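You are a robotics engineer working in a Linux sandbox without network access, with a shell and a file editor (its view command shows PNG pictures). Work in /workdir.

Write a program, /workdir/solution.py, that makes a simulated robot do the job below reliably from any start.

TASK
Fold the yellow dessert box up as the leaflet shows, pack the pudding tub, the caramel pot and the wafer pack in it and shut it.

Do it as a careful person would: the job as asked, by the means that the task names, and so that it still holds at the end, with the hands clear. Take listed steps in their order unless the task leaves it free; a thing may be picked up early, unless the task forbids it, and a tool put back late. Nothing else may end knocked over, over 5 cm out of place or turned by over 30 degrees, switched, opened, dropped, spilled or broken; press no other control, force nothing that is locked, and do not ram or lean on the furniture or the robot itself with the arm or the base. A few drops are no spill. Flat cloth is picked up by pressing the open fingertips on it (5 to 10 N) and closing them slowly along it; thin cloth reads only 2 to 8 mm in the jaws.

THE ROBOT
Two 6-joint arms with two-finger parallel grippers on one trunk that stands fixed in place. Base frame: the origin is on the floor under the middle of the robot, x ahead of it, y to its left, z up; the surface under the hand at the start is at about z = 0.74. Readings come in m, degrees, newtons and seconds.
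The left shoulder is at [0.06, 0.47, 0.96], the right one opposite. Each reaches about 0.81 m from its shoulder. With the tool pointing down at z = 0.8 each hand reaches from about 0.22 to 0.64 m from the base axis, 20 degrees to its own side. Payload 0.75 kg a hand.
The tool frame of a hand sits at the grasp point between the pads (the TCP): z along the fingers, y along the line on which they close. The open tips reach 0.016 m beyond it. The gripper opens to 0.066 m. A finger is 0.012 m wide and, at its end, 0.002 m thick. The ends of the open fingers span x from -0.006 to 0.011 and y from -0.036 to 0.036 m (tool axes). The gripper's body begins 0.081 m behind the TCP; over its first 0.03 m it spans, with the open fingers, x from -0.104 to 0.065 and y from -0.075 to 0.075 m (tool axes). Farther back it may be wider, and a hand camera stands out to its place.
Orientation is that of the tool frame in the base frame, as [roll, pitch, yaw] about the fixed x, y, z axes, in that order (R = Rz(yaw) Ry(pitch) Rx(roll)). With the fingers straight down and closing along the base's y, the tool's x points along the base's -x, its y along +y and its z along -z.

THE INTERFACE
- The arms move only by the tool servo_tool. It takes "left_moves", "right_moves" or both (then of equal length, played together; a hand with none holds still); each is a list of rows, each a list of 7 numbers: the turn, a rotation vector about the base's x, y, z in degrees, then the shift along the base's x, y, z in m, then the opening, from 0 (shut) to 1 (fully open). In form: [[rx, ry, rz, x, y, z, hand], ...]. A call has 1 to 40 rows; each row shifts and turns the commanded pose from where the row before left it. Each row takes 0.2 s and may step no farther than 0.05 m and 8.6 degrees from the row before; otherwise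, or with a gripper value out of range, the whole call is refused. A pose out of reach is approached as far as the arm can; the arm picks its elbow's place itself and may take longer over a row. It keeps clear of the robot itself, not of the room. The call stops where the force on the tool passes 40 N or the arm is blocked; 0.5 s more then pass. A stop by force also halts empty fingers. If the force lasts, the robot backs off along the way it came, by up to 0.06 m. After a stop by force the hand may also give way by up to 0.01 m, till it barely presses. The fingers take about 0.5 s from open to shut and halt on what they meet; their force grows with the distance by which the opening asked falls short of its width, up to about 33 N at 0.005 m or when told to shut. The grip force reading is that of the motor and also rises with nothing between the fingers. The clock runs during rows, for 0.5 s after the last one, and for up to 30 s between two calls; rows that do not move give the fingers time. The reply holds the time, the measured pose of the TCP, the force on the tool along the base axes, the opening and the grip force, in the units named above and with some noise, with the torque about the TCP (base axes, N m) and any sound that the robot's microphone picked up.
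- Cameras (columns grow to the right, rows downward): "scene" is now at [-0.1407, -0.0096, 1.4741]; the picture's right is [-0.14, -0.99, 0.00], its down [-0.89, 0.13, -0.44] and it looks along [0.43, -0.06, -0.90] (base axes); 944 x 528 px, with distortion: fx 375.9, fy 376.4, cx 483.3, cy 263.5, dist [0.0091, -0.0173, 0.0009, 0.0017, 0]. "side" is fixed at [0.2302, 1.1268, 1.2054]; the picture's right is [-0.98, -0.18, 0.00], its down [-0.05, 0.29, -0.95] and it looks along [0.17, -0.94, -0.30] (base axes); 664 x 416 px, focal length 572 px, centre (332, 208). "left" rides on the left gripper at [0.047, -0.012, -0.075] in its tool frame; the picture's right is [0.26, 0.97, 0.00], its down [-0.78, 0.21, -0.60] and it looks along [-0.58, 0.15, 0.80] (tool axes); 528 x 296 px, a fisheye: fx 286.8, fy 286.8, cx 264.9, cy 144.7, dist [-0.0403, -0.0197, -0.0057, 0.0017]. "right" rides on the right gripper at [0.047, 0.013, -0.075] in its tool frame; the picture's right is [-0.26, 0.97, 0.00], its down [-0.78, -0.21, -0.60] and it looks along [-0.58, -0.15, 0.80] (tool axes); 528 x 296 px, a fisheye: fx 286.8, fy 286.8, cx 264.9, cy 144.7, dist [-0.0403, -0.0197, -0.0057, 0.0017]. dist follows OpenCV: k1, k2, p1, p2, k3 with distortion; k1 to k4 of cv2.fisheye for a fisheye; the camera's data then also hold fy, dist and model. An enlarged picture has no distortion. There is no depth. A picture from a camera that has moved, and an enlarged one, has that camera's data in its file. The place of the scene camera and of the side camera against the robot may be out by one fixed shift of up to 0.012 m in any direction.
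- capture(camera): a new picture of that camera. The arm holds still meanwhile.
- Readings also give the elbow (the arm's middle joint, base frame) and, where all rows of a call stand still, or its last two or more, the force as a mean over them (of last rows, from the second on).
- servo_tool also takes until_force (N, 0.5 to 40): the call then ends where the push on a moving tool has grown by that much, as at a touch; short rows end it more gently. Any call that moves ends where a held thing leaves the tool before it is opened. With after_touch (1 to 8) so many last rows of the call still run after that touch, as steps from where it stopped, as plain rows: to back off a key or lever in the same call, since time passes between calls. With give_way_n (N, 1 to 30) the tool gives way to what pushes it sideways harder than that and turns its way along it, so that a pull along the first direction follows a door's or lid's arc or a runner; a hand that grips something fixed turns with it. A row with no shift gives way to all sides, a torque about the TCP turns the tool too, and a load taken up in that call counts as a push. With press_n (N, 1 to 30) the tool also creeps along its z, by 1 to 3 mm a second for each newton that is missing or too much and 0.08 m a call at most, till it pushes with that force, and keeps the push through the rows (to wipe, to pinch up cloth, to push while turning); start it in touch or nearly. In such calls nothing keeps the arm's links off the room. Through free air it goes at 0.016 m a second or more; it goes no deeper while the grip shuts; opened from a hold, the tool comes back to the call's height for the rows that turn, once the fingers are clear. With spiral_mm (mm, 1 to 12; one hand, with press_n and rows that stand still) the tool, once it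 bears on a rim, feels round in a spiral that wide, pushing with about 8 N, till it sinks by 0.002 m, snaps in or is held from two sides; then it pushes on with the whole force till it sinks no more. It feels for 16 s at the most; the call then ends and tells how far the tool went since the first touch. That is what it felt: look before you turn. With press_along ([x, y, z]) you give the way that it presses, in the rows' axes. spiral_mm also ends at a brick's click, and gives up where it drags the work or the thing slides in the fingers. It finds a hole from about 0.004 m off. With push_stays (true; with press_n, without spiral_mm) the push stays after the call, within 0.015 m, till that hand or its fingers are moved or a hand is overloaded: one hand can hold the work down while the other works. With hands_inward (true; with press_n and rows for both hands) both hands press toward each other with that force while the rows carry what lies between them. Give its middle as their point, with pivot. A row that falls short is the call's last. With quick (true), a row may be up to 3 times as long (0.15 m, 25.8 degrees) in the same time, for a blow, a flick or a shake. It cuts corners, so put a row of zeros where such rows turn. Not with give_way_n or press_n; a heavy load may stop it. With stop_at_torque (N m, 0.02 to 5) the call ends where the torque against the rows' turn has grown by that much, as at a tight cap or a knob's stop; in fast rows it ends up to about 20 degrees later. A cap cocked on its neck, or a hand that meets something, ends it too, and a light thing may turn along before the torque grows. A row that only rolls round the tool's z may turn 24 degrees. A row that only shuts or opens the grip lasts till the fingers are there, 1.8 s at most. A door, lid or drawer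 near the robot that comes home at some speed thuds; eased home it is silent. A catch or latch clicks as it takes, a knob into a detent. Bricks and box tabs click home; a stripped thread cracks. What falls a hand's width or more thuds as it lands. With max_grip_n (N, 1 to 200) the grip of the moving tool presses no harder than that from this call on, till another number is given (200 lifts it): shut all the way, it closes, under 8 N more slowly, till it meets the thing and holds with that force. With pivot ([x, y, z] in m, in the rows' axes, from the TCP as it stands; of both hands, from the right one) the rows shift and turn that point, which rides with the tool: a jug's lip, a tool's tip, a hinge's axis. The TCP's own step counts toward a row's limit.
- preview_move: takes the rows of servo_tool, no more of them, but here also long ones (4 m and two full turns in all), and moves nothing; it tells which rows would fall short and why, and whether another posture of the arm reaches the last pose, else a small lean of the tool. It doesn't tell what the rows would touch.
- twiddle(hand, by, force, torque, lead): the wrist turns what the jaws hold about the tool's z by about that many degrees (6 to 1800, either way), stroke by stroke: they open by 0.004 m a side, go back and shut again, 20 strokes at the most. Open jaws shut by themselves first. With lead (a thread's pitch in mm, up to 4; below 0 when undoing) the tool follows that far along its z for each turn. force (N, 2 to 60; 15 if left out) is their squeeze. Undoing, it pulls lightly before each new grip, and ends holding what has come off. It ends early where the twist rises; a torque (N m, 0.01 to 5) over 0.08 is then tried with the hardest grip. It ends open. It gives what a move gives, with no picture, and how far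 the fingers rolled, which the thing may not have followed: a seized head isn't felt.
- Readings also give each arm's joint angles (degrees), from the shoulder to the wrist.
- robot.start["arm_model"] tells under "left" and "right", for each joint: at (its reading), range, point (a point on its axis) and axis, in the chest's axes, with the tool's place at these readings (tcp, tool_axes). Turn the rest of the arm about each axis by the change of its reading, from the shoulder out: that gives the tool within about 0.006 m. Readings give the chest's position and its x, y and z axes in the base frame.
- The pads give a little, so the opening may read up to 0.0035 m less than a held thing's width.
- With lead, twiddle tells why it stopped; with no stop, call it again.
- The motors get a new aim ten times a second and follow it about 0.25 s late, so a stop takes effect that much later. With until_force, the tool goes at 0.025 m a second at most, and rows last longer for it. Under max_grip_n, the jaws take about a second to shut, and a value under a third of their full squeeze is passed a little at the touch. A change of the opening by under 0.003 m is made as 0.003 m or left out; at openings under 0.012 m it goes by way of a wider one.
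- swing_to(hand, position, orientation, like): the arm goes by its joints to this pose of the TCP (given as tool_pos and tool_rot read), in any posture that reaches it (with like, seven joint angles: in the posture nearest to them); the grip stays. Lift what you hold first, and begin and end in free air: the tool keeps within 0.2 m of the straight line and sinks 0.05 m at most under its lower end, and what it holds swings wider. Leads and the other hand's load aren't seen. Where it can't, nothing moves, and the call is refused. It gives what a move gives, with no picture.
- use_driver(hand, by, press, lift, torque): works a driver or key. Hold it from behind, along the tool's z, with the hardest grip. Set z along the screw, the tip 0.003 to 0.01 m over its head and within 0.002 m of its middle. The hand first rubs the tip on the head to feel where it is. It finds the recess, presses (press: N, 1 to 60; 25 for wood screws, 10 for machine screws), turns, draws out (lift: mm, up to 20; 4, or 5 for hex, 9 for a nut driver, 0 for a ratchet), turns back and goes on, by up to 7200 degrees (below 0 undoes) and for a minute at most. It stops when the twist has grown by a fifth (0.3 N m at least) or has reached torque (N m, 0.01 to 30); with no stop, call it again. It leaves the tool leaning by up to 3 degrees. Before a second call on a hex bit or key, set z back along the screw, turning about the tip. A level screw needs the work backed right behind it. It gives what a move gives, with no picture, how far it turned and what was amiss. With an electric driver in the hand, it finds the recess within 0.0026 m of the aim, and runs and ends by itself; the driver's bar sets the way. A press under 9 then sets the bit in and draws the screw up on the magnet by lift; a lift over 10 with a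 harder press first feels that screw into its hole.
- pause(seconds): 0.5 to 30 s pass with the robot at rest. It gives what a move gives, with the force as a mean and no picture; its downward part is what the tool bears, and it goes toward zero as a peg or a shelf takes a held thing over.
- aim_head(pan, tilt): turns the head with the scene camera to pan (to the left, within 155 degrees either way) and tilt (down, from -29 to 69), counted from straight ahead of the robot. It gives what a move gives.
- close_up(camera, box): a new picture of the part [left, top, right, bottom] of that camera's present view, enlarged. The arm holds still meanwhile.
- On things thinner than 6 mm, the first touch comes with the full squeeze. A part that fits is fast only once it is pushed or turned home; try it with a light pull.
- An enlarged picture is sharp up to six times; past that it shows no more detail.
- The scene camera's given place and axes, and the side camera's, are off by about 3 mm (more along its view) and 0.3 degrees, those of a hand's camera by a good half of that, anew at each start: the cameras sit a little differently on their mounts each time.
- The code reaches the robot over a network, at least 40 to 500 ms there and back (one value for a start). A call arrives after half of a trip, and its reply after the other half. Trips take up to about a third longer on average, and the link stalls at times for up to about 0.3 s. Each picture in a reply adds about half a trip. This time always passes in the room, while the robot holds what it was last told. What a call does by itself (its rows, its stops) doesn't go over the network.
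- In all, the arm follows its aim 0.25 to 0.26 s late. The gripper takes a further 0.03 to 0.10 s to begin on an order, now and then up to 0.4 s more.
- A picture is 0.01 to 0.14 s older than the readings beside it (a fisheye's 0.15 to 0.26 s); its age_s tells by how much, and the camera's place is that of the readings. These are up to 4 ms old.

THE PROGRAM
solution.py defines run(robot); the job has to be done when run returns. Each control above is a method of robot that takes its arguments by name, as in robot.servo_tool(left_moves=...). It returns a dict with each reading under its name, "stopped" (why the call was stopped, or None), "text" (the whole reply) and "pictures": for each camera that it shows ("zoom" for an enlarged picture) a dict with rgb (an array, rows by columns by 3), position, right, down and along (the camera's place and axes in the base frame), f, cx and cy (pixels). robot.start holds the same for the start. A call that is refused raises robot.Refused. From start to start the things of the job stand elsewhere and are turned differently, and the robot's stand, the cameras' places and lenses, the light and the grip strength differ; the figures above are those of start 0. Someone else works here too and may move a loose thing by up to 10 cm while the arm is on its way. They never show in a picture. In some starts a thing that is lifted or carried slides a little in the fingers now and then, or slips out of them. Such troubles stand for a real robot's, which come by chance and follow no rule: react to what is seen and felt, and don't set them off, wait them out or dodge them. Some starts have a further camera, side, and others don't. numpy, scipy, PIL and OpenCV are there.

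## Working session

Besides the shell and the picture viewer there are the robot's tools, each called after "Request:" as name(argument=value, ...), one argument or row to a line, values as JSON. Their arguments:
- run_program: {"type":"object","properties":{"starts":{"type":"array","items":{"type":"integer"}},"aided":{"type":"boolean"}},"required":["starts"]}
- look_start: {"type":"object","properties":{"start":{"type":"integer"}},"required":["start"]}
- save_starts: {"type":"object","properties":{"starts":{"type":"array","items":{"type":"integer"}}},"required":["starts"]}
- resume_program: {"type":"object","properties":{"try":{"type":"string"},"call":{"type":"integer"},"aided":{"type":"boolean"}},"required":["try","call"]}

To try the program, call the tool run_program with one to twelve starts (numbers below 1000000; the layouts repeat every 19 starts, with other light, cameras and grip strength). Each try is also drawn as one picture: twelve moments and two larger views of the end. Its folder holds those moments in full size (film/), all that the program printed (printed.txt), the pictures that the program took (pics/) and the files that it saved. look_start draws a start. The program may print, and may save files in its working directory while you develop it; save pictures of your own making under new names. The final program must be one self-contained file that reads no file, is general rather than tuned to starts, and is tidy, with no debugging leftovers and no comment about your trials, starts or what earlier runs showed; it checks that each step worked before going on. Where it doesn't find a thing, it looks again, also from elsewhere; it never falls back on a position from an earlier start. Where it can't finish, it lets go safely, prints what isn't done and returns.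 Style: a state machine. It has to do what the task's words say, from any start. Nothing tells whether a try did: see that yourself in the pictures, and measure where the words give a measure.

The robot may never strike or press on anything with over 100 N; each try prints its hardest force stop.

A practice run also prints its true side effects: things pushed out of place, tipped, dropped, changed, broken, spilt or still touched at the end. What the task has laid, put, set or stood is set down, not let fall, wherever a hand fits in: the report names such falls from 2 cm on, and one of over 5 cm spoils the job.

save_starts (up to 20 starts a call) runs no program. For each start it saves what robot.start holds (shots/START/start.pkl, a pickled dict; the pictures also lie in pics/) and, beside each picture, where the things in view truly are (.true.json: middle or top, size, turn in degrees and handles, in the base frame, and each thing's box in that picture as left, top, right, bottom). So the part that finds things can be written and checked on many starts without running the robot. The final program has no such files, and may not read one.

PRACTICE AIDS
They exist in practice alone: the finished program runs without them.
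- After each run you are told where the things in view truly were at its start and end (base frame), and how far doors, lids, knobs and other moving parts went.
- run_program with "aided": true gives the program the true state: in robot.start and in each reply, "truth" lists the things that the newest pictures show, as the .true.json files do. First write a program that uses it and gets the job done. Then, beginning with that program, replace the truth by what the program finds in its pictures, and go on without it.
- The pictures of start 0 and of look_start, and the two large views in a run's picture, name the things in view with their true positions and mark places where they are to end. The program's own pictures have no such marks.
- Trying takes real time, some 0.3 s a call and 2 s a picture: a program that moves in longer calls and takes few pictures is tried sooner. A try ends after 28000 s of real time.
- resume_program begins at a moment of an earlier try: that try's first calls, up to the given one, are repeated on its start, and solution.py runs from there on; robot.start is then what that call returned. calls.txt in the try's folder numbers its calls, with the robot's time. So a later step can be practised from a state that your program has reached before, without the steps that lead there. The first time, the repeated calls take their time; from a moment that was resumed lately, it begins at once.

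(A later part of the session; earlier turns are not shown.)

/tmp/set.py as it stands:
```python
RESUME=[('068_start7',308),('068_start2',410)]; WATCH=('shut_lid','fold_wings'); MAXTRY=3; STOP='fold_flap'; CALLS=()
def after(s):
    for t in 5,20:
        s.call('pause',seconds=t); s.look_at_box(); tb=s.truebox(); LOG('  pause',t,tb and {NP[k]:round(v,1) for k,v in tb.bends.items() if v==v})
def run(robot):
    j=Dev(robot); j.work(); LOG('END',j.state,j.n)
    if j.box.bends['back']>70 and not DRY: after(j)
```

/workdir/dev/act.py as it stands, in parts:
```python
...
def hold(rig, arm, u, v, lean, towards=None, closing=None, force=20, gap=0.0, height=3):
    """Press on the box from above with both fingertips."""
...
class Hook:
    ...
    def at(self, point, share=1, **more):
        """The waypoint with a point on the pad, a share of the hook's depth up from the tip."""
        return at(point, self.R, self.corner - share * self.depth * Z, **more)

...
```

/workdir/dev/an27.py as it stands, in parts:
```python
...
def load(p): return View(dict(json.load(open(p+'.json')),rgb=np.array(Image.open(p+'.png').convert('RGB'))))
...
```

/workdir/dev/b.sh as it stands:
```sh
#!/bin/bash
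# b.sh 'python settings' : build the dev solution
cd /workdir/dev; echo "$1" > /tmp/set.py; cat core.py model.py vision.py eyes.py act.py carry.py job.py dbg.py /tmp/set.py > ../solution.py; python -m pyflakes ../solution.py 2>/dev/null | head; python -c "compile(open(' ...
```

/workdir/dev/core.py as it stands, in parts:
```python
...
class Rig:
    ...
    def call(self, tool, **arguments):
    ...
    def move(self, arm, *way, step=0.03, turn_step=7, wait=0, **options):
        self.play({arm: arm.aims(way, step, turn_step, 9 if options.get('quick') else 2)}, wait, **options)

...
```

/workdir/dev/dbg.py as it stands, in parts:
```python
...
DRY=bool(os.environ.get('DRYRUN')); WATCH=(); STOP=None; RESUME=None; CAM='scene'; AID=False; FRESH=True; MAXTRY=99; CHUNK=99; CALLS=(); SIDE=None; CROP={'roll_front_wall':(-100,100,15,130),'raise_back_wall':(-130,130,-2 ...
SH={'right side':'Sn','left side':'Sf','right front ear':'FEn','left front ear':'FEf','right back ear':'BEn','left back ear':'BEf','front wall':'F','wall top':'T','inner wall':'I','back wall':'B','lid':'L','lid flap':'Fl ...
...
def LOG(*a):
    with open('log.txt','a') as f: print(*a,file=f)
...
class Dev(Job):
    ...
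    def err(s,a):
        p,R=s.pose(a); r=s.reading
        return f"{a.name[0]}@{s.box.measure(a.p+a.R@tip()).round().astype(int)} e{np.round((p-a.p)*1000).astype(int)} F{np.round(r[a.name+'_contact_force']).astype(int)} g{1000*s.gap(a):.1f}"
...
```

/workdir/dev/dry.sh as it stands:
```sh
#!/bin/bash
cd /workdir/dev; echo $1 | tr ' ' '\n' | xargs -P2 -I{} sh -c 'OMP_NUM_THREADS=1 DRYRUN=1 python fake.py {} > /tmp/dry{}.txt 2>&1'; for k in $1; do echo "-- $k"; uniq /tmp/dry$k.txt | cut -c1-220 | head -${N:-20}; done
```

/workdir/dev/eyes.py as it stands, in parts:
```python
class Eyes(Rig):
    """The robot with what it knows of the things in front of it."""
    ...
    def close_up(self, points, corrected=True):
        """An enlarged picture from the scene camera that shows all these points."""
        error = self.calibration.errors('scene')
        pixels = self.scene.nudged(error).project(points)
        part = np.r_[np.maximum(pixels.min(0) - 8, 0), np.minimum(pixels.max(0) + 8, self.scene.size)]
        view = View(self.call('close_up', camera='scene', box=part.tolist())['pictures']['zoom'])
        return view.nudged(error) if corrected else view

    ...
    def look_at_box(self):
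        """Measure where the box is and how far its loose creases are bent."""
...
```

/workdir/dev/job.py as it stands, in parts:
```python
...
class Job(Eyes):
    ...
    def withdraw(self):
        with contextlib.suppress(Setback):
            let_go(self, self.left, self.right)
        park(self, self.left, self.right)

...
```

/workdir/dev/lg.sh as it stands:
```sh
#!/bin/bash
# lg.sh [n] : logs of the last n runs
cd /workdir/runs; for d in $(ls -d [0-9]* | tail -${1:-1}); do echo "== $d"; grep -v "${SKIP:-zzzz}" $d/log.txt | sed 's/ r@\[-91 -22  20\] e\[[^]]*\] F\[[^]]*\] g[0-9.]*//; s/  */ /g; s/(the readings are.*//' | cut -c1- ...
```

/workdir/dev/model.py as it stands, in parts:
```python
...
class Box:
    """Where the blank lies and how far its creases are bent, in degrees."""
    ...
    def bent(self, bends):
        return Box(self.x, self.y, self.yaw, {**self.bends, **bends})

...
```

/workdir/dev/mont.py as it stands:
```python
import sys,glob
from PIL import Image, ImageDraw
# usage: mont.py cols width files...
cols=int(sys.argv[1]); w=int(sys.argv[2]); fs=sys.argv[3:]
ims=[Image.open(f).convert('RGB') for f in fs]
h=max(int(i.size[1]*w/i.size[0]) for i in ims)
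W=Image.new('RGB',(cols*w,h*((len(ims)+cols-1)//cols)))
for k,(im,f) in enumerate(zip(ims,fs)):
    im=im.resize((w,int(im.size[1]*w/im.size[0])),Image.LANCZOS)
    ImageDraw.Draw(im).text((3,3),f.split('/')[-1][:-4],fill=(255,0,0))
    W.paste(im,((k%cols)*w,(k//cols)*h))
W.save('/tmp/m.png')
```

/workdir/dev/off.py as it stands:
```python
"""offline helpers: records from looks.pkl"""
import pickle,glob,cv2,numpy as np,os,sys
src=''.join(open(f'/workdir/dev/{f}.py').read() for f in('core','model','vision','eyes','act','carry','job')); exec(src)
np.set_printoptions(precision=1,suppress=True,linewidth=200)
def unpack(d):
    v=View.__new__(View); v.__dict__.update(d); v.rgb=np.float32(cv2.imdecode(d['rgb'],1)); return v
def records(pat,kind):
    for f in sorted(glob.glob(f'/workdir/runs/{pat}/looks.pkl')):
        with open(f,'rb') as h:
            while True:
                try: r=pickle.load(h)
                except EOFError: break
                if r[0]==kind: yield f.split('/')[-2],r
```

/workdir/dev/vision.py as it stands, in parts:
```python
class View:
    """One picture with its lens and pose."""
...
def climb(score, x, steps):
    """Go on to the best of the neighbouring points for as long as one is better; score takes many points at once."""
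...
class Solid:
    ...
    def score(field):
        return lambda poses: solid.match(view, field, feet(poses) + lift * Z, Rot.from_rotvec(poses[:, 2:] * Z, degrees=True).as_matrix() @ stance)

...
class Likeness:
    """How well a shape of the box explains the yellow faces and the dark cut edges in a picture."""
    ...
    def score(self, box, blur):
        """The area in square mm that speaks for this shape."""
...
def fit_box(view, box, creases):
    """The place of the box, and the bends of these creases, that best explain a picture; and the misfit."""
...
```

View /tmp/m.png

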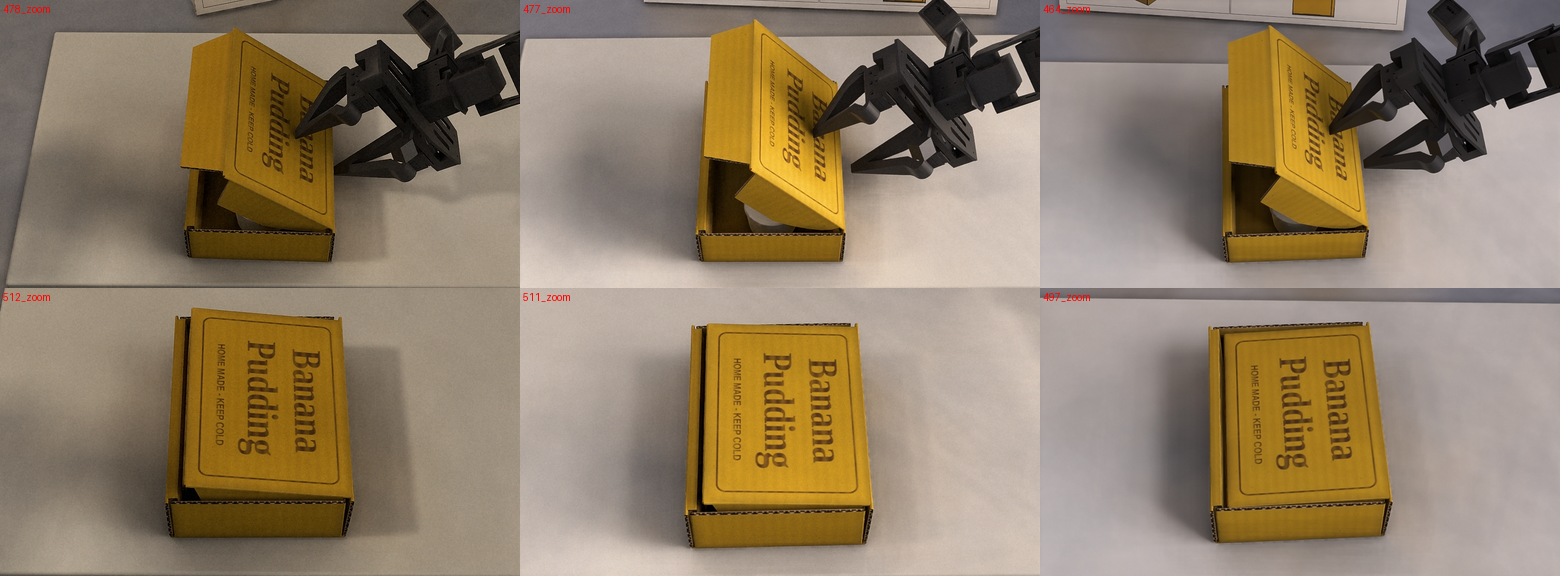

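```bash
cd /workdir/dev; cat > /tmp/exp.py <<'E'
RESUME=[('068_start2',455),('068_start4',454)]; WATCH=(); MAXTRY=3; CALLS=()
def tr(s,msg):
    if DRY: return
    T={}
    for u,v in (-30,-60),(20,50):
        Eyes.close_up(s,np.array([s.box.at(u+a,v+b,50) for a in(-15,15) for b in(-15,15)])); T.update(s.seen)
    LOG(' ',msg,*[s.err(a) for a in(s.left,s.right) if not a.parked],{SH[k]:round(t['now'],1) for k,t in T.items() if k in SH and 'now' in t and SH[k] in('B','L','Fl','Wn','Wf')},'flapz',T.get('lid flap',{}).get('centre'))
def run(robot):
    s=Dev(robot); s.state='shut_lid'; s.loose=['back','lid','flap']; s.look_at_box(); s.box.bends.update(back=90,lid=90,flap=90); tr(s,'start')
    for f,t in (15,0),(25,10):
        hold(s,s.left,0,40,25,towards=(0,1),force=f,gap=0.05,height=58 if not t else 55); tr(s,f'press {f}')
        if t and not DRY: s.call('pause',seconds=t); tr(s,'held')
        s.move(s.left,dict(force=0*Z,p=s.left.p-0.005*Z,rows=4)); tr(s,'eased')
        s.withdraw(); tr(s,'released')
        if not DRY: s.call('pause',seconds=10); tr(s,'later')
        s.look_at_box(); s.box.bends.update(back=90,lid=90,flap=90)
    if DRY: print(s.worst)
E
./b.sh "$(cat /tmp/exp.py)"; ./dry.sh "2"; tail -3 ../runs/068_start2/calls.txt
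```

```text
-- 2
{('l', 'hand'): (1,), ('l', 'board'): (np.float64(0.09559160761636089), '@0,49,63'), ('l', 'deck'): (np.float64(0.10299997406625433), '@-82,451,194'), ('l', 'reach'): (np.float64(0.12389096456772686), '@0,52,100'), ('l',
454 1197.7 s servo_tool
455 1200.8 s servo_tool
456 1201.1 s close_up
```

Request:
resume_program(
  try="068_start2",
  call=455,
  aided=true,
)

```text
start 2: the program ran to its end; ended at 1276 s after 38 calls; force stops 0; side effects: none; picture: runs/071_start2/film.png
truly, at the start (base frame, m): yellow dessert box middle [0.442, -0.164, 0.757], turned 180.0 degrees; pudding tub middle [0.337, 0.179, 0.772], turned -54.0 degrees; yellow dessert box inside top [0.442, -0.165, 0.759], turned 180.0 degrees; caramel pot middle [0.503, 0.067, 0.772], turned -61.0 degrees; wafer pack middle [0.466, 0.203, 0.772], turned 122.0 degrees; yellow dessert box right side middle [0.327, -0.163, 0.757], turned to 0.0 degrees (shut 90.0, open 0.0); yellow dessert box right front ear middle [0.327, -0.071, 0.757], turned to -0.0 degrees (shut 90.0, open 0.0); yellow dessert box right back ear middle [0.327, -0.254, 0.757], turned to 0.0 degrees (shut 90.0, open 0.0); yellow dessert box front wall middle [0.442, -0.073, 0.757], turned to -0.0 degrees (shut 90.0, open 0.0); white prep board middle [0.442, -0.165, 0.748], turned -90.0 degrees; yellow dessert box wall top middle [0.442, -0.045, 0.757], turned to -0.0 degrees (shut 90.0, open 0.0); yellow dessert box back wall middle [0.442, -0.254, 0.757], turned to -0.0 degrees (shut 90.0, open 0.0); yellow dessert box inner wall middle [0.443, -0.019, 0.757], turned to 0.0 degrees (shut 90.0, open 0.0); yellow dessert box right lid wing middle [0.337, -0.343, 0.757], turned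 to 0.0 degrees (shut 90.0, open 0.0); yellow dessert box lid middle [0.442, -0.34, 0.757], turned to 0.0 degrees (shut 90.0, open 0.0); yellow dessert box left side middle [0.558, -0.164, 0.757], turned to 0.0 degrees (shut 90.0, open 0.0)
truly, at the end (base frame, m): yellow dessert box middle [0.402, 0.004, 0.757], turned -180.0 degrees; pudding tub middle [0.356, 0.003, 0.775], turned -52.0 degrees; yellow dessert box inside top [0.402, 0.002, 0.759], turned -180.0 degrees; caramel pot middle [0.404, -0.019, 0.775], turned -61.0 degrees; wafer pack middle [0.449, -0.002, 0.775], turned 90.0 degrees; white prep board middle [0.442, -0.165, 0.748], turned -90.0 degrees; yellow dessert box wall top middle [0.402, 0.067, 0.806], turned to 83.6 degrees (shut 90.0, open 0.0); yellow dessert box right front ear middle [0.339, 0.067, 0.782], turned to 89.6 degrees (shut 90.0, open 0.0); yellow dessert box front wall middle [0.402, 0.07, 0.782], turned to 89.4 degrees (shut 90.0, open 0.0); yellow dessert box right back ear middle [0.337, -0.06, 0.782], turned to 89.8 degrees (shut 90.0, open 0.0); yellow dessert box back wall middle [0.402, -0.064, 0.782], turned to 87.6 degrees (shut 90.0, open 0.0); yellow dessert box inner wall middle [0.402, 0.063, 0.783], turned to 95.5 degrees (shut 90.0, open 0.0); yellow dessert box lid flap middle [0.402, 0.059, 0.781], turned to 84.8 degrees (shut 90.0, open 0.0); yellow dessert box left back ear middle [0.466, -0.06, 0.782], turned to 89.9 degrees (shut 90.0, open 0.0)
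truly, parts that move: yellow dessert box right side turns from 90 (shut) to 0 (open) degrees: 0 at the start, 0 to 89.8 on the way, 89.8 at the end; yellow dessert box right front ear turns from 90 (shut) to 0 (open) degrees: -0 at the start, -0 to 89.6 on the way, 89.6 at the end; yellow dessert box right back ear turns from 90 (shut) to 0 (open) degrees: 0 at the start, 0 to 94.1 on the way, 89.8 at the end; yellow dessert box front wall turns from 90 (shut) to 0 (open) degrees: -0 at the start, -0 to 89.4 on the way, 89.4 at the end; yellow dessert box wall top turns from 90 (shut) to 0 (open) degrees: -0 at the start, -0 to 83.6 on the way, 83.6 at the end; yellow dessert box back wall turns from 90 (shut) to 0 (open) degrees: -0 at the start, -0 to 90.7 on the way, 87.6 at the end; yellow dessert box inner wall turns from 90 (shut) to 0 (open) degrees: 0 at the start, 0 to 95.5 on the way, 95.5 at the end; yellow dessert box right lid wing turns from 90 (shut) to 0 (open) degrees: 0 at the start, 0 to 95 on the way, 93.2 at the end
```

```bash
cd /workdir/dev; ./lg.sh 1
```

```text
== 071_start2
[455] shut_lid 0.399 0.002 0.1 B=85 L=88 Fl=81/92
 start {'B': 86.8, 'Fl': 91.5} flapz [0.401, 0.057, 0.801]
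 press 15 l@[ 0 40 58] e[ -1 9 -11] F[ 1 -1 13] g49.6 {'Fl': 87.7, 'L': 92.6, 'Wn': 93.2, 'Wf': 91.6, 'B': 90.5} flapz [0.401, 0.06, 0.779]
 eased l@[ 0 40 53] e[ 0 2 -5] F[ 2 -3 2] g50.0 {'Fl': 84.7, 'L': 95.0, 'Wf': 91.6, 'Wn': 93.2, 'B': 87.6} flapz [0.401, 0.058, 0.78]
 released {'B': 86.9, 'Fl': 90.8} flapz [0.401, 0.058, 0.798]
 later {'B': 86.9, 'Fl': 90.8} flapz [0.401, 0.058, 0.798]
[473] shut_lid 0.399 0.002 0.2 B=85 L=90 Fl=80/91
 press 25 l@[ 0 40 55] e[-2 8 -9] F[ 4 -9 24] g49.1 {'Fl': 88.0, 'L': 92.4, 'Wn': 93.2, 'Wf': 91.6, 'B': 90.7} flapz [0.401, 0.061, 0.779]
 held l@[ 0 40 55] e[-3 8 -8] F[ 0 -6 24] g49.5 {'Fl': 87.9, 'L': 92.4, 'Wn': 93.2, 'Wf': 91.6, 'B': 90.7} flapz [0.401, 0.062, 0.779]
 eased l@[ 0 40 50] e[-1 4 -2] F[-2 2 2] g50.0 {'Fl': 84.5, 'L': 95.2, 'Wn': 93.2, 'Wf': 91.6, 'B': 87.6} flapz [0.402, 0.059, 0.78]
 released {'B': 87.6, 'Fl': 84.8} flapz [0.402, 0.059, 0.781]
 later {'B': 87.6, 'Fl': 84.8} flapz [0.402, 0.059, 0.781]
[492] shut_lid 0.399 0.003 0.1 B=86 L=93 Fl=80/85
```

```bash
cd /workdir/dev; sed -i 's/for f,t in (15,0),(25,10):/for f,t in (25,0),(15,0),(10,15):/' /tmp/exp.py; ./b.sh "$(cat /tmp/exp.py)"; ./dry.sh "2" | cut -c1-100
```

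```text
-- 2
{('l', 'hand'): (1,), ('l', 'board'): (np.float64(0.09559160761636411), '@0,49,63'), ('l', 'deck'): 
```

Request:
resume_program(
  try="068_start2",
  call=455,
  aided=true,
)

```text
start 2: the program ran to its end; ended at 1311 s after 54 calls; force stops 0; side effects: none; picture: runs/072_start2/film.png
truly, at the start (base frame, m): yellow dessert box middle [0.442, -0.164, 0.757], turned 180.0 degrees; pudding tub middle [0.337, 0.179, 0.772], turned -54.0 degrees; yellow dessert box inside top [0.442, -0.165, 0.759], turned 180.0 degrees; caramel pot middle [0.503, 0.067, 0.772], turned -61.0 degrees; wafer pack middle [0.466, 0.203, 0.772], turned 122.0 degrees; yellow dessert box right side middle [0.327, -0.163, 0.757], turned to 0.0 degrees (shut 90.0, open 0.0); yellow dessert box right front ear middle [0.327, -0.071, 0.757], turned to -0.0 degrees (shut 90.0, open 0.0); yellow dessert box right back ear middle [0.327, -0.254, 0.757], turned to 0.0 degrees (shut 90.0, open 0.0); yellow dessert box front wall middle [0.442, -0.073, 0.757], turned to -0.0 degrees (shut 90.0, open 0.0); white prep board middle [0.442, -0.165, 0.748], turned -90.0 degrees; yellow dessert box wall top middle [0.442, -0.045, 0.757], turned to -0.0 degrees (shut 90.0, open 0.0); yellow dessert box back wall middle [0.442, -0.254, 0.757], turned to -0.0 degrees (shut 90.0, open 0.0); yellow dessert box inner wall middle [0.443, -0.019, 0.757], turned to 0.0 degrees (shut 90.0, open 0.0); yellow dessert box right lid wing middle [0.337, -0.343, 0.757], turned to 0.0 degrees (shut 90.0, open 0.0); yellow dessert box lid middle [0.442, -0.34, 0.757], turned to 0.0 degrees (shut 90.0, open 0.0); yellow dessert box left side middle [0.558, -0.164, 0.757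], turned to 0.0 degrees (shut 90.0, open 0.0)
truly, at the end (base frame, m): yellow dessert box middle [0.402, 0.004, 0.757], turned -180.0 degrees; white prep board middle [0.442, -0.165, 0.748], turned -90.0 degrees; yellow dessert box wall top middle [0.401, 0.068, 0.806], turned to 83.8 degrees (shut 90.0, open 0.0); yellow dessert box right front ear middle [0.339, 0.067, 0.782], turned to 89.6 degrees (shut 90.0, open 0.0); yellow dessert box front wall middle [0.401, 0.071, 0.782], turned to 89.4 degrees (shut 90.0, open 0.0); yellow dessert box right back ear middle [0.337, -0.06, 0.782], turned to 89.6 degrees (shut 90.0, open 0.0); yellow dessert box back wall middle [0.402, -0.063, 0.782], turned to 87.6 degrees (shut 90.0, open 0.0); yellow dessert box inner wall middle [0.401, 0.064, 0.783], turned to 95.3 degrees (shut 90.0, open 0.0); yellow dessert box lid flap middle [0.401, 0.059, 0.78], turned to 84.8 degrees (shut 90.0, open 0.0)
truly, parts that move: yellow dessert box right side turns from 90 (shut) to 0 (open) degrees: 0 at the start, 0 to 89.8 on the way, 89.8 at the end; yellow dessert box right front ear turns from 90 (shut) to 0 (open) degrees: -0 at the start, -0 to 89.6 on the way, 89.6 at the end; yellow dessert box right back ear turns from 90 (shut) to 0 (open) degrees: 0 at the start, 0 to 90 on the way, 89.6 at the end; yellow dessert box front wall turns from 90 (shut) to 0 (open) degrees: -0 at the start, -0 to 89.4 on the way, 89.4 at the end; yellow dessert box wall top turns from 90 (shut) to 0 (open) degrees: -0 at the start, -0 to 83.8 on the way, 83.8 at the end; yellow dessert box back wall turns from 90 (shut) to 0 (open) degrees: -0 at the start, -0 to 90.6 on the way, 87.6 at the end; yellow dessert box inner wall turns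 from 90 (shut) to 0 (open) degrees: 0 at the start, 0 to 95.5 on the way, 95.3 at the end; yellow dessert box right lid wing turns from 90 (shut) to 0 (open) degrees: 0 at the start, 0 to 93.2 on the way, 93.2 at the end
```

```bash
cd /workdir/dev; ./lg.sh 1
```

```text
== 072_start2
[455] shut_lid 0.399 0.002 0.1 B=85 L=88 Fl=82/92
 start {'B': 86.8, 'Fl': 91.5} flapz [0.401, 0.057, 0.801]
 press 25 l@[ 0 40 58] e[ -1 11 -11] F[ 1 -3 24] g49.5 {'Fl': 87.7, 'L': 92.6, 'Wn': 93.2, 'Wf': 91.6, 'B': 90.5} flapz [0.401, 0.061, 0.78]
 eased l@[ 0 40 53] e[ 0 3 -5] F[0 0 2] g50.0 {'Fl': 84.6, 'L': 95.1, 'Wf': 91.6, 'Wn': 93.2, 'B': 87.6} flapz [0.401, 0.058, 0.78]
 released {'B': 86.9, 'Fl': 90.9} flapz [0.401, 0.057, 0.799]
 later {'B': 86.9, 'Fl': 90.9} flapz [0.401, 0.057, 0.799]
[473] shut_lid 0.399 0.002 0.2 B=85 L=89 Fl=80/91
 press 15 l@[ 0 40 58] e[ -1 11 -10] F[-2 0 14] g49.8 {'Fl': 87.4, 'L': 92.8, 'Wf': 91.6, 'Wn': 93.2, 'B': 89.9} flapz [0.401, 0.06, 0.78]
 eased l@[ 0 40 53] e[ 0 6 -4] F[0 0 2] g50.0 {'Fl': 84.4, 'L': 95.3, 'Wf': 91.6, 'Wn': 93.2, 'B': 87.6} flapz [0.401, 0.059, 0.78]
 released {'B': 87.6, 'Fl': 84.4} flapz [0.401, 0.059, 0.78]
 later {'B': 87.6, 'Fl': 84.4} flapz [0.401, 0.059, 0.78]
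[489] shut_lid 0.399 0.004 0.3 B=86 L=92 Fl=81/84
 press 10 l@[ 0 40 55] e[-1 8 -9] F[ 0 -1 8] g50.0 {'Fl': 86.2, 'L': 93.8, 'Wn': 93.2, 'Wf': 91.6, 'B': 89.3} flapz [0.401, 0.06, 0.779]
 held l@[ 0 40 55] e[-1 8 -9] F[0 0 9] g50.0 {'Fl': 86.2, 'L': 93.8, 'Wn': 93.2, 'Wf': 91.6, 'B': 89.3} flapz [0.401, 0.06, 0.779]
 eased l@[ 0 40 50] e[ 0 2 -1] F[ 1 -1 4] g50.0 {'Fl': 84.4, 'L': 95.3, 'Wf': 91.6, 'Wn': 93.2, 'B': 87.6} flapz [0.401, 0.059, 0.78]
 released {'B': 87.6, 'Fl': 84.8} flapz [0.401, 0.059, 0.78]
 later {'B': 87.6, 'Fl': 84.8} flapz [0.401, 0.059, 0.78]
[508] shut_lid 0.398 0.004 0.3 B=85 L=93 Fl=80/85
```

```bash
cd /workdir/dev; python - <<'E'
s=open('/tmp/exp.py').read()
i=s.index('    for f,t in')
s=s[:i]+'''    for k in range(2):
        hold(s,s.left,0,40,25,towards=(0,1),force=15,gap=0.05,height=58); tr(s,'press')
        s.move(s.left,dict(force=0*Z,p=s.left.p-0.005*Z,rows=4)); tr(s,'eased')
        for dz in 4,3,3,3,6:
            s.move(s.left,dict(p=s.left.p+dz/1000*Z,rows=5),wait=2); tr(s,'up')
        s.withdraw(); tr(s,'released')
        s.look_at_box(); s.box.bends.update(back=90,lid=90,flap=90)
'''
s=s.replace("T.get('lid flap',{}).get('centre')","T.get('lid flap',{}).get('centre'),T.get('lid',{}).get('centre')").replace("in('B','L','Fl','Wn','Wf')","in('B','L','Fl')")
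open('/tmp/exp.py','w').write(s)
E
./b.sh "$(cat /tmp/exp.py)"; ./dry.sh "2" | cut -c1-100
```

```text
-- 2
```

Request:
resume_program(
  try="068_start2",
  call=455,
  aided=true,
)

```text
start 2: the program ran to its end; ended at 1275 s after 59 calls; force stops 0; side effects: none; picture: runs/073_start2/film.png
truly, at the start (base frame, m): yellow dessert box middle [0.442, -0.164, 0.757], turned 180.0 degrees; pudding tub middle [0.337, 0.179, 0.772], turned -54.0 degrees; yellow dessert box inside top [0.442, -0.165, 0.759], turned 180.0 degrees; caramel pot middle [0.503, 0.067, 0.772], turned -61.0 degrees; wafer pack middle [0.466, 0.203, 0.772], turned 122.0 degrees; yellow dessert box right side middle [0.327, -0.163, 0.757], turned to 0.0 degrees (shut 90.0, open 0.0); yellow dessert box right front ear middle [0.327, -0.071, 0.757], turned to -0.0 degrees (shut 90.0, open 0.0); yellow dessert box right back ear middle [0.327, -0.254, 0.757], turned to 0.0 degrees (shut 90.0, open 0.0); yellow dessert box front wall middle [0.442, -0.073, 0.757], turned to -0.0 degrees (shut 90.0, open 0.0); white prep board middle [0.442, -0.165, 0.748], turned -90.0 degrees; yellow dessert box wall top middle [0.442, -0.045, 0.757], turned to -0.0 degrees (shut 90.0, open 0.0); yellow dessert box back wall middle [0.442, -0.254, 0.757], turned to -0.0 degrees (shut 90.0, open 0.0); yellow dessert box inner wall middle [0.443, -0.019, 0.757], turned to 0.0 degrees (shut 90.0, open 0.0); yellow dessert box right lid wing middle [0.337, -0.343, 0.757], turned to 0.0 degrees (shut 90.0, open 0.0); yellow dessert box lid middle [0.442, -0.34, 0.757], turned to 0.0 degrees (shut 90.0, open 0.0); yellow dessert box left side middle [0.558, -0.164, 0.757], turned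 to 0.0 degrees (shut 90.0, open 0.0)
truly, at the end (base frame, m): yellow dessert box middle [0.402, 0.003, 0.757], turned -180.0 degrees; white prep board middle [0.442, -0.165, 0.748], turned -90.0 degrees; yellow dessert box wall top middle [0.401, 0.067, 0.806], turned to 83.8 degrees (shut 90.0, open 0.0); yellow dessert box right front ear middle [0.339, 0.066, 0.782], turned to 89.6 degrees (shut 90.0, open 0.0); yellow dessert box right back ear middle [0.337, -0.061, 0.782], turned to 89.4 degrees (shut 90.0, open 0.0); yellow dessert box front wall middle [0.401, 0.07, 0.782], turned to 89.4 degrees (shut 90.0, open 0.0); yellow dessert box back wall middle [0.402, -0.064, 0.782], turned to 87.6 degrees (shut 90.0, open 0.0); yellow dessert box inner wall middle [0.401, 0.063, 0.783], turned to 95.3 degrees (shut 90.0, open 0.0); yellow dessert box lid flap middle [0.401, 0.058, 0.78], turned to 84.3 degrees (shut 90.0, open 0.0)
truly, parts that move: yellow dessert box right side turns from 90 (shut) to 0 (open) degrees: 0 at the start, 0 to 89.8 on the way, 89.8 at the end; yellow dessert box right front ear turns from 90 (shut) to 0 (open) degrees: -0 at the start, -0 to 89.6 on the way, 89.6 at the end; yellow dessert box right back ear turns from 90 (shut) to 0 (open) degrees: 0 at the start, 0 to 89.5 on the way, 89.4 at the end; yellow dessert box front wall turns from 90 (shut) to 0 (open) degrees: -0 at the start, -0 to 89.4 on the way, 89.4 at the end; yellow dessert box wall top turns from 90 (shut) to 0 (open) degrees: -0 at the start, -0 to 83.8 on the way, 83.8 at the end; yellow dessert box back wall turns from 90 (shut) to 0 (open) degrees: -0 at the start, -0 to 90.4 on the way, 87.6 at the end; yellow dessert box inner wall turns from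 90 (shut) to 0 (open) degrees: 0 at the start, 0 to 95.5 on the way, 95.3 at the end; yellow dessert box right lid wing turns from 90 (shut) to 0 (open) degrees: 0 at the start, 0 to 93.2 on the way, 93.2 at the end
```

```bash
cd /workdir/dev; ./lg.sh 1
```

```text
== 073_start2
[455] shut_lid 0.399 0.002 0.1 B=85 L=88 Fl=82/92
 start {'B': 86.8, 'Fl': 91.5} flapz [0.401, 0.057, 0.801] None
 press l@[ 0 40 58] e[ 0 8 -11] F[ 6 -6 14] g50.0 {'Fl': 87.8, 'L': 92.5, 'B': 90.4} flapz [0.401, 0.059, 0.78] [0.402, -0.002, 0.802]
 eased l@[ 0 40 53] e[ 0 4 -5] F[-3 3 2] g50.0 {'Fl': 84.6, 'L': 95.1, 'B': 87.6} flapz [0.401, 0.057, 0.78] [0.402, -0.005, 0.803]
 up l@[ 0 40 57] e[ 0 3 -3] F[ 3 -2 -6] g50.0 {'Fl': 84.6, 'L': 95.1, 'B': 87.6} flapz [0.401, 0.057, 0.78] [0.402, -0.005, 0.803]
 up l@[ 0 40 60] e[ 1 2 -3] F[ 0 0 -6] g50.0 {'Fl': 84.6, 'L': 95.1, 'B': 87.6} flapz [0.401, 0.057, 0.78] [0.402, -0.005, 0.803]
 up l@[ 0 40 63] e[ 1 1 -2] F[ 1 -1 -6] g50.0 {'Fl': 84.6, 'L': 95.1, 'B': 87.6} flapz [0.401, 0.057, 0.78] [0.402, -0.005, 0.803]
 up l@[ 0 40 66] e[ 1 1 -2] F[ 1 -1 -6] g50.0 {'Fl': 84.6, 'L': 95.1, 'B': 87.6} flapz [0.401, 0.057, 0.78] [0.402, -0.005, 0.803]
 up l@[ 0 40 72] e[ 3 2 -2] F[ 1 -1 -7] g50.0 {'Fl': 84.6, 'L': 95.1, 'B': 87.6} flapz [0.401, 0.057, 0.78] [0.402, -0.005, 0.803]
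 released {'B': 87.6, 'Fl': 84.6} flapz [0.401, 0.057, 0.78] None
[485] shut_lid 0.399 0.002 0.1 B=85 L=103 Fl=90/85
 press l@[ 0 40 58] e[ -2 8 -11] F[ 0 -2 12] g49.6 {'Fl': 84.8, 'L': 95.0, 'B': 88.0} flapz [0.401, 0.058, 0.779] [0.402, -0.003, 0.804]
 eased l@[ 0 40 53] e[-1 5 -4] F[-3 3 2] g50.0 {'Fl': 84.3, 'L': 95.3, 'B': 87.6} flapz [0.401, 0.058, 0.78] [0.402, -0.004, 0.802]
 up l@[ 0 40 57] e[-1 4 -4] F[ 1 0 -6] g50.0 {'Fl': 84.3, 'L': 95.3, 'B': 87.6} flapz [0.401, 0.058, 0.78] [0.402, -0.004, 0.802]
 up l@[ 0 40 60] e[3 1 0] F[ 7 -6 -4] g50.0 {'Fl': 84.3, 'L': 95.3, 'B': 87.6} flapz [0.401, 0.058, 0.78] [0.402, -0.004, 0.802]
 up l@[ 0 40 63] e[ 1 3 -2] F[ 1 0 -6] g50.0 {'Fl': 84.3, 'L': 95.3, 'B': 87.6} flapz [0.401, 0.058, 0.78] [0.402, -0.004, 0.802]
 up l@[ 0 40 66] e[ 1 3 -2] F[ 0 0 -7] g50.0 {'Fl': 84.3, 'L': 95.3, 'B': 87.6} flapz [0.401, 0.058, 0.78] [0.402, -0.004, 0.802]
 up l@[ 0 40 72] e[ 1 2 -1] F[-1 1 -6] g50.0 {'Fl': 84.3, 'L': 95.3, 'B': 87.6} flapz [0.401, 0.058, 0.78] [0.402, -0.004, 0.802]
 released {'B': 87.6, 'Fl': 84.3} flapz [0.401, 0.058, 0.78] None
[513] shut_lid 0.399 0.003 0.7 d[0.3 2.3] B=84/88 L=93 Fl=73/84
```

```bash
cd /workdir/dev; cat an32.py | head -30; cat > an40.py <<'E'
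import pickle,glob,sys
exec(''.join(open(f).read() for f in 'core.py model.py vision.py'.split()))
def loadall(f):
    out=[]
    with open(f,'rb') as h:
        try:
            while 1: out.append(pickle.load(h))
        except EOFError: pass
    return out
def view(d):
    v=View.__new__(View); v.__dict__.update(d); v.rgb=np.float32(cv2.imdecode(d['rgb'],1)); return v
S=[]
for f in sorted(glob.glob('../runs/0[67]*/looks.pkl')):
    for r in loadall(f):
        if r[0]=='box' and r[2] in('shut_lid','done') and r[4]['bends']['lid']>80:
            z=r[8].get('lid flap',{}).get('centre',[0,0,0])[2]
            S.append((f.split('/')[2],r[1],z,view(r[3]),Box(**r[4])))
if __name__=='__main__':
  for name,n,z,v,g in S:
    b,m=fit_box(v,g,['back','lid','flap'])
    lk=Likeness(v); out=[]
    for tot in 182.5,180,178,176,174,171,168:
        sh=b.bent({'back':87.5,'lid':tot-87.5,'flap':267-tot})
        sc=lambda X:np.array([lk.score(Box(x[0],x[1],x[2],sh.bends),1.2) for x in X])
        s,x=climb(sc,np.array([b.x,b.y,b.yaw]),np.array([.001,.001,.5])); s,x=climb(sc,x,np.array([.0004,.0004,.2])); out.append(s)
    print(name,n,z,round(b.bends['back']+b.bends['lid']),np.round(np.array(out)-out[0]).astype(int))
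E
OMP_NUM_THREADS=1 python an40.py
```

```text
from off import *
import time, multiprocessing as mp
from scipy.optimize import differential_evolution
exec(open('dbg.py').read().split('\n')[5]); exec(open('dbg.py').read().split('\n')[6]); NP={v:k for k,v in PN.items()}
cv2.setNumThreads(1)
if len(sys.argv)>2: exec(open(sys.argv[2]).read())
def one(a):
    run,r=a; _,n,state,pv,guess,loose,tb,bias,seen=r
    if not tb: return None
    v=unpack(pv); g=Box(**guess); t=time.time(); b,mis=fit_box(v,g,loose); t=time.time()-t; L=Likeness(v)
    T=Box(tb['x']+bias[0]/1000,tb['y']+bias[1]/1000,b.yaw,{k:(x if x==x else b.bends[k]) for k,x in tb['bends'].items()})
    d=np.array([b.x-T.x,b.y-T.y])*1000; e={k:b.bends[k]-T.bends[k] for k in loose}
    if 'rim' in e: e['inner']+=e.pop('rim')
    bad=np.abs(d).max()>3.5 or max([abs(x) for k,x in e.items()],default=0)>12 or mis[0]>0.03 or abs((b.yaw-tb['yaw']+90)%180-90)>2
    return t,np.abs(d).max(),bad and f'{run[:3]}_{run[9:]}:{n} {state[:10]} {d} y{b.yaw-tb["yaw"]:.0f} '+' '.join(f'{NP[k]}{b.bends[k]:.0f}/{T.bends[k]:.0f}' for k in loose if abs(b.bends[k]-T.bends[k])>7)+f' sc {L.score(T,1.2)-L.score(b,1.2):.0f} mis {mis*100}'
R=[x for p in sys.argv[1].split(',') for x in records(p,'box')]
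with mp.Pool(2) as P: out=[o for o in P.map(one,R,4) if o]
print(len(out),'t',np.mean([o[0] for o in out]),'d50/90',np.percentile([o[1] for o in out],[50,90]),'bad',sum(bool(o[2]) for o in out))
for o in out: o[2] and print(o[2])
060_start18 471 0 101 [   0    6  -10 -155 -293 -535 -801]
061_start9 482 0.783 178 [    0    47    17  -242  -453  -715 -1008]
064_start9 462 0.783 178 [   0   23   50 -181 -355 -669 -933]
068_start0 443 0.781 181 [    0    29    56  -146  -348  -677 -1009]
068_start11 466 0.782 178 [   0   10   58 -104 -300 -615 -922]
068_start17 466 0.783 178 [    0    44    88  -204  -413  -738 -1011]
068_start2 455 0.801 173 [  0   0  70 267 360 346  65]
068_start4 454 0.793 177 [   0   37  124   97  -70 -403 -773]
068_start8 429 0.782 179 [    0    17   101  -168  -471  -731 -1008]
069_start2 472 0.781 185 [    0    24    -6  -213  -424  -735 -1000]
069_start2 474 0.781 180 [   0   21   34 -227 -385 -693 -992]
069_start2 476 0.781 181 [    0   -20    17  -226  -423  -738 -1028]
071_start2 455 0.801 173 [  0  -2  69 260 360 343  60]
071_start2 473 0.798 175 [   0    1  134  317  294    5 -289]
071_start2 492 0.781 178 [   0    3   21 -200 -414 -701 -988]
072_start2 455 0.801 173 [  0  -4  67 258 356 339  52]
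072_start2 473 0.799 174 [   0    0   44  269  326   55 -245]
072_start2 489 0.78 178 [   0    5   25 -181 -381 -681 -955]
072_start2 508 0.78 178 [   0   10   43 -115 -352 -683 -903]
073_start2 455 0.801 173 [  0  -4  67 258 356 339  52]
073_start2 485 0.78 188 [   0    8   67 -149 -338 -642 -945]
073_start2 513 0.78 178 [   0   84  108 -146 -279 -572 -865]
```

```bash
cd /workdir/dev; ls ../runs/070_start7/pics/*.png | tr '\n' ' ' | sed 's#../runs/070_start7/pics/##g'; grep -n "close_up\|capture" ../runs/070_start7/calls.txt | tail -42 | awk '{printf "%s ",$1}'
```

```text
356_zoom.png 359_zoom.png 362_zoom.png 366_zoom.png 368_zoom.png 370_zoom.png 372_zoom.png 376_zoom.png 379_zoom.png 381_zoom.png 383_zoom.png 387_zoom.png 389_zoom.png 391_zoom.png 394_zoom.png 397_zoom.png 399_zoom.png 401_zoom.png 403_zoom.png 405_zoom.png 409_zoom.png 412_zoom.png 414_zoom.png 416_zoom.png 418_zoom.png 420_zoom.png 422_zoom.png 429_zoom.png 432_zoom.png 435_zoom.png 437_zoom.png 439_zoom.png 441_zoom.png 443_zoom.png 445_zoom.png 453_zoom.png 456_zoom.png 459_zoom.png 461_zoom.png 463_zoom.png 465_zoom.png 467_zoom.png 469_zoom.png 312:312 315:315 318:318 320:320 322:322 324:324 328:328 331:331 333:333 335:335 338:338 340:340 342:342 345:345 348:348 350:350 352:352 354:354 356:356 359:359 362:362 364:364 366:366 368:368 370:370 372:372 378:378 381:381 384:384 386:386 388:388 390:390 392:392 394:394 401:401 404:404 407:407 409:409 411:411 413:413 415:415 417:417 
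```

```bash
cd /workdir/dev; P=../runs/070_start7/pics; python mont.py 3 520 $P/412_zoom.png $P/414_zoom.png $P/416_zoom.png $P/459_zoom.png $P/461_zoom.png $P/463_zoom.png
```

```text
(no output)
```

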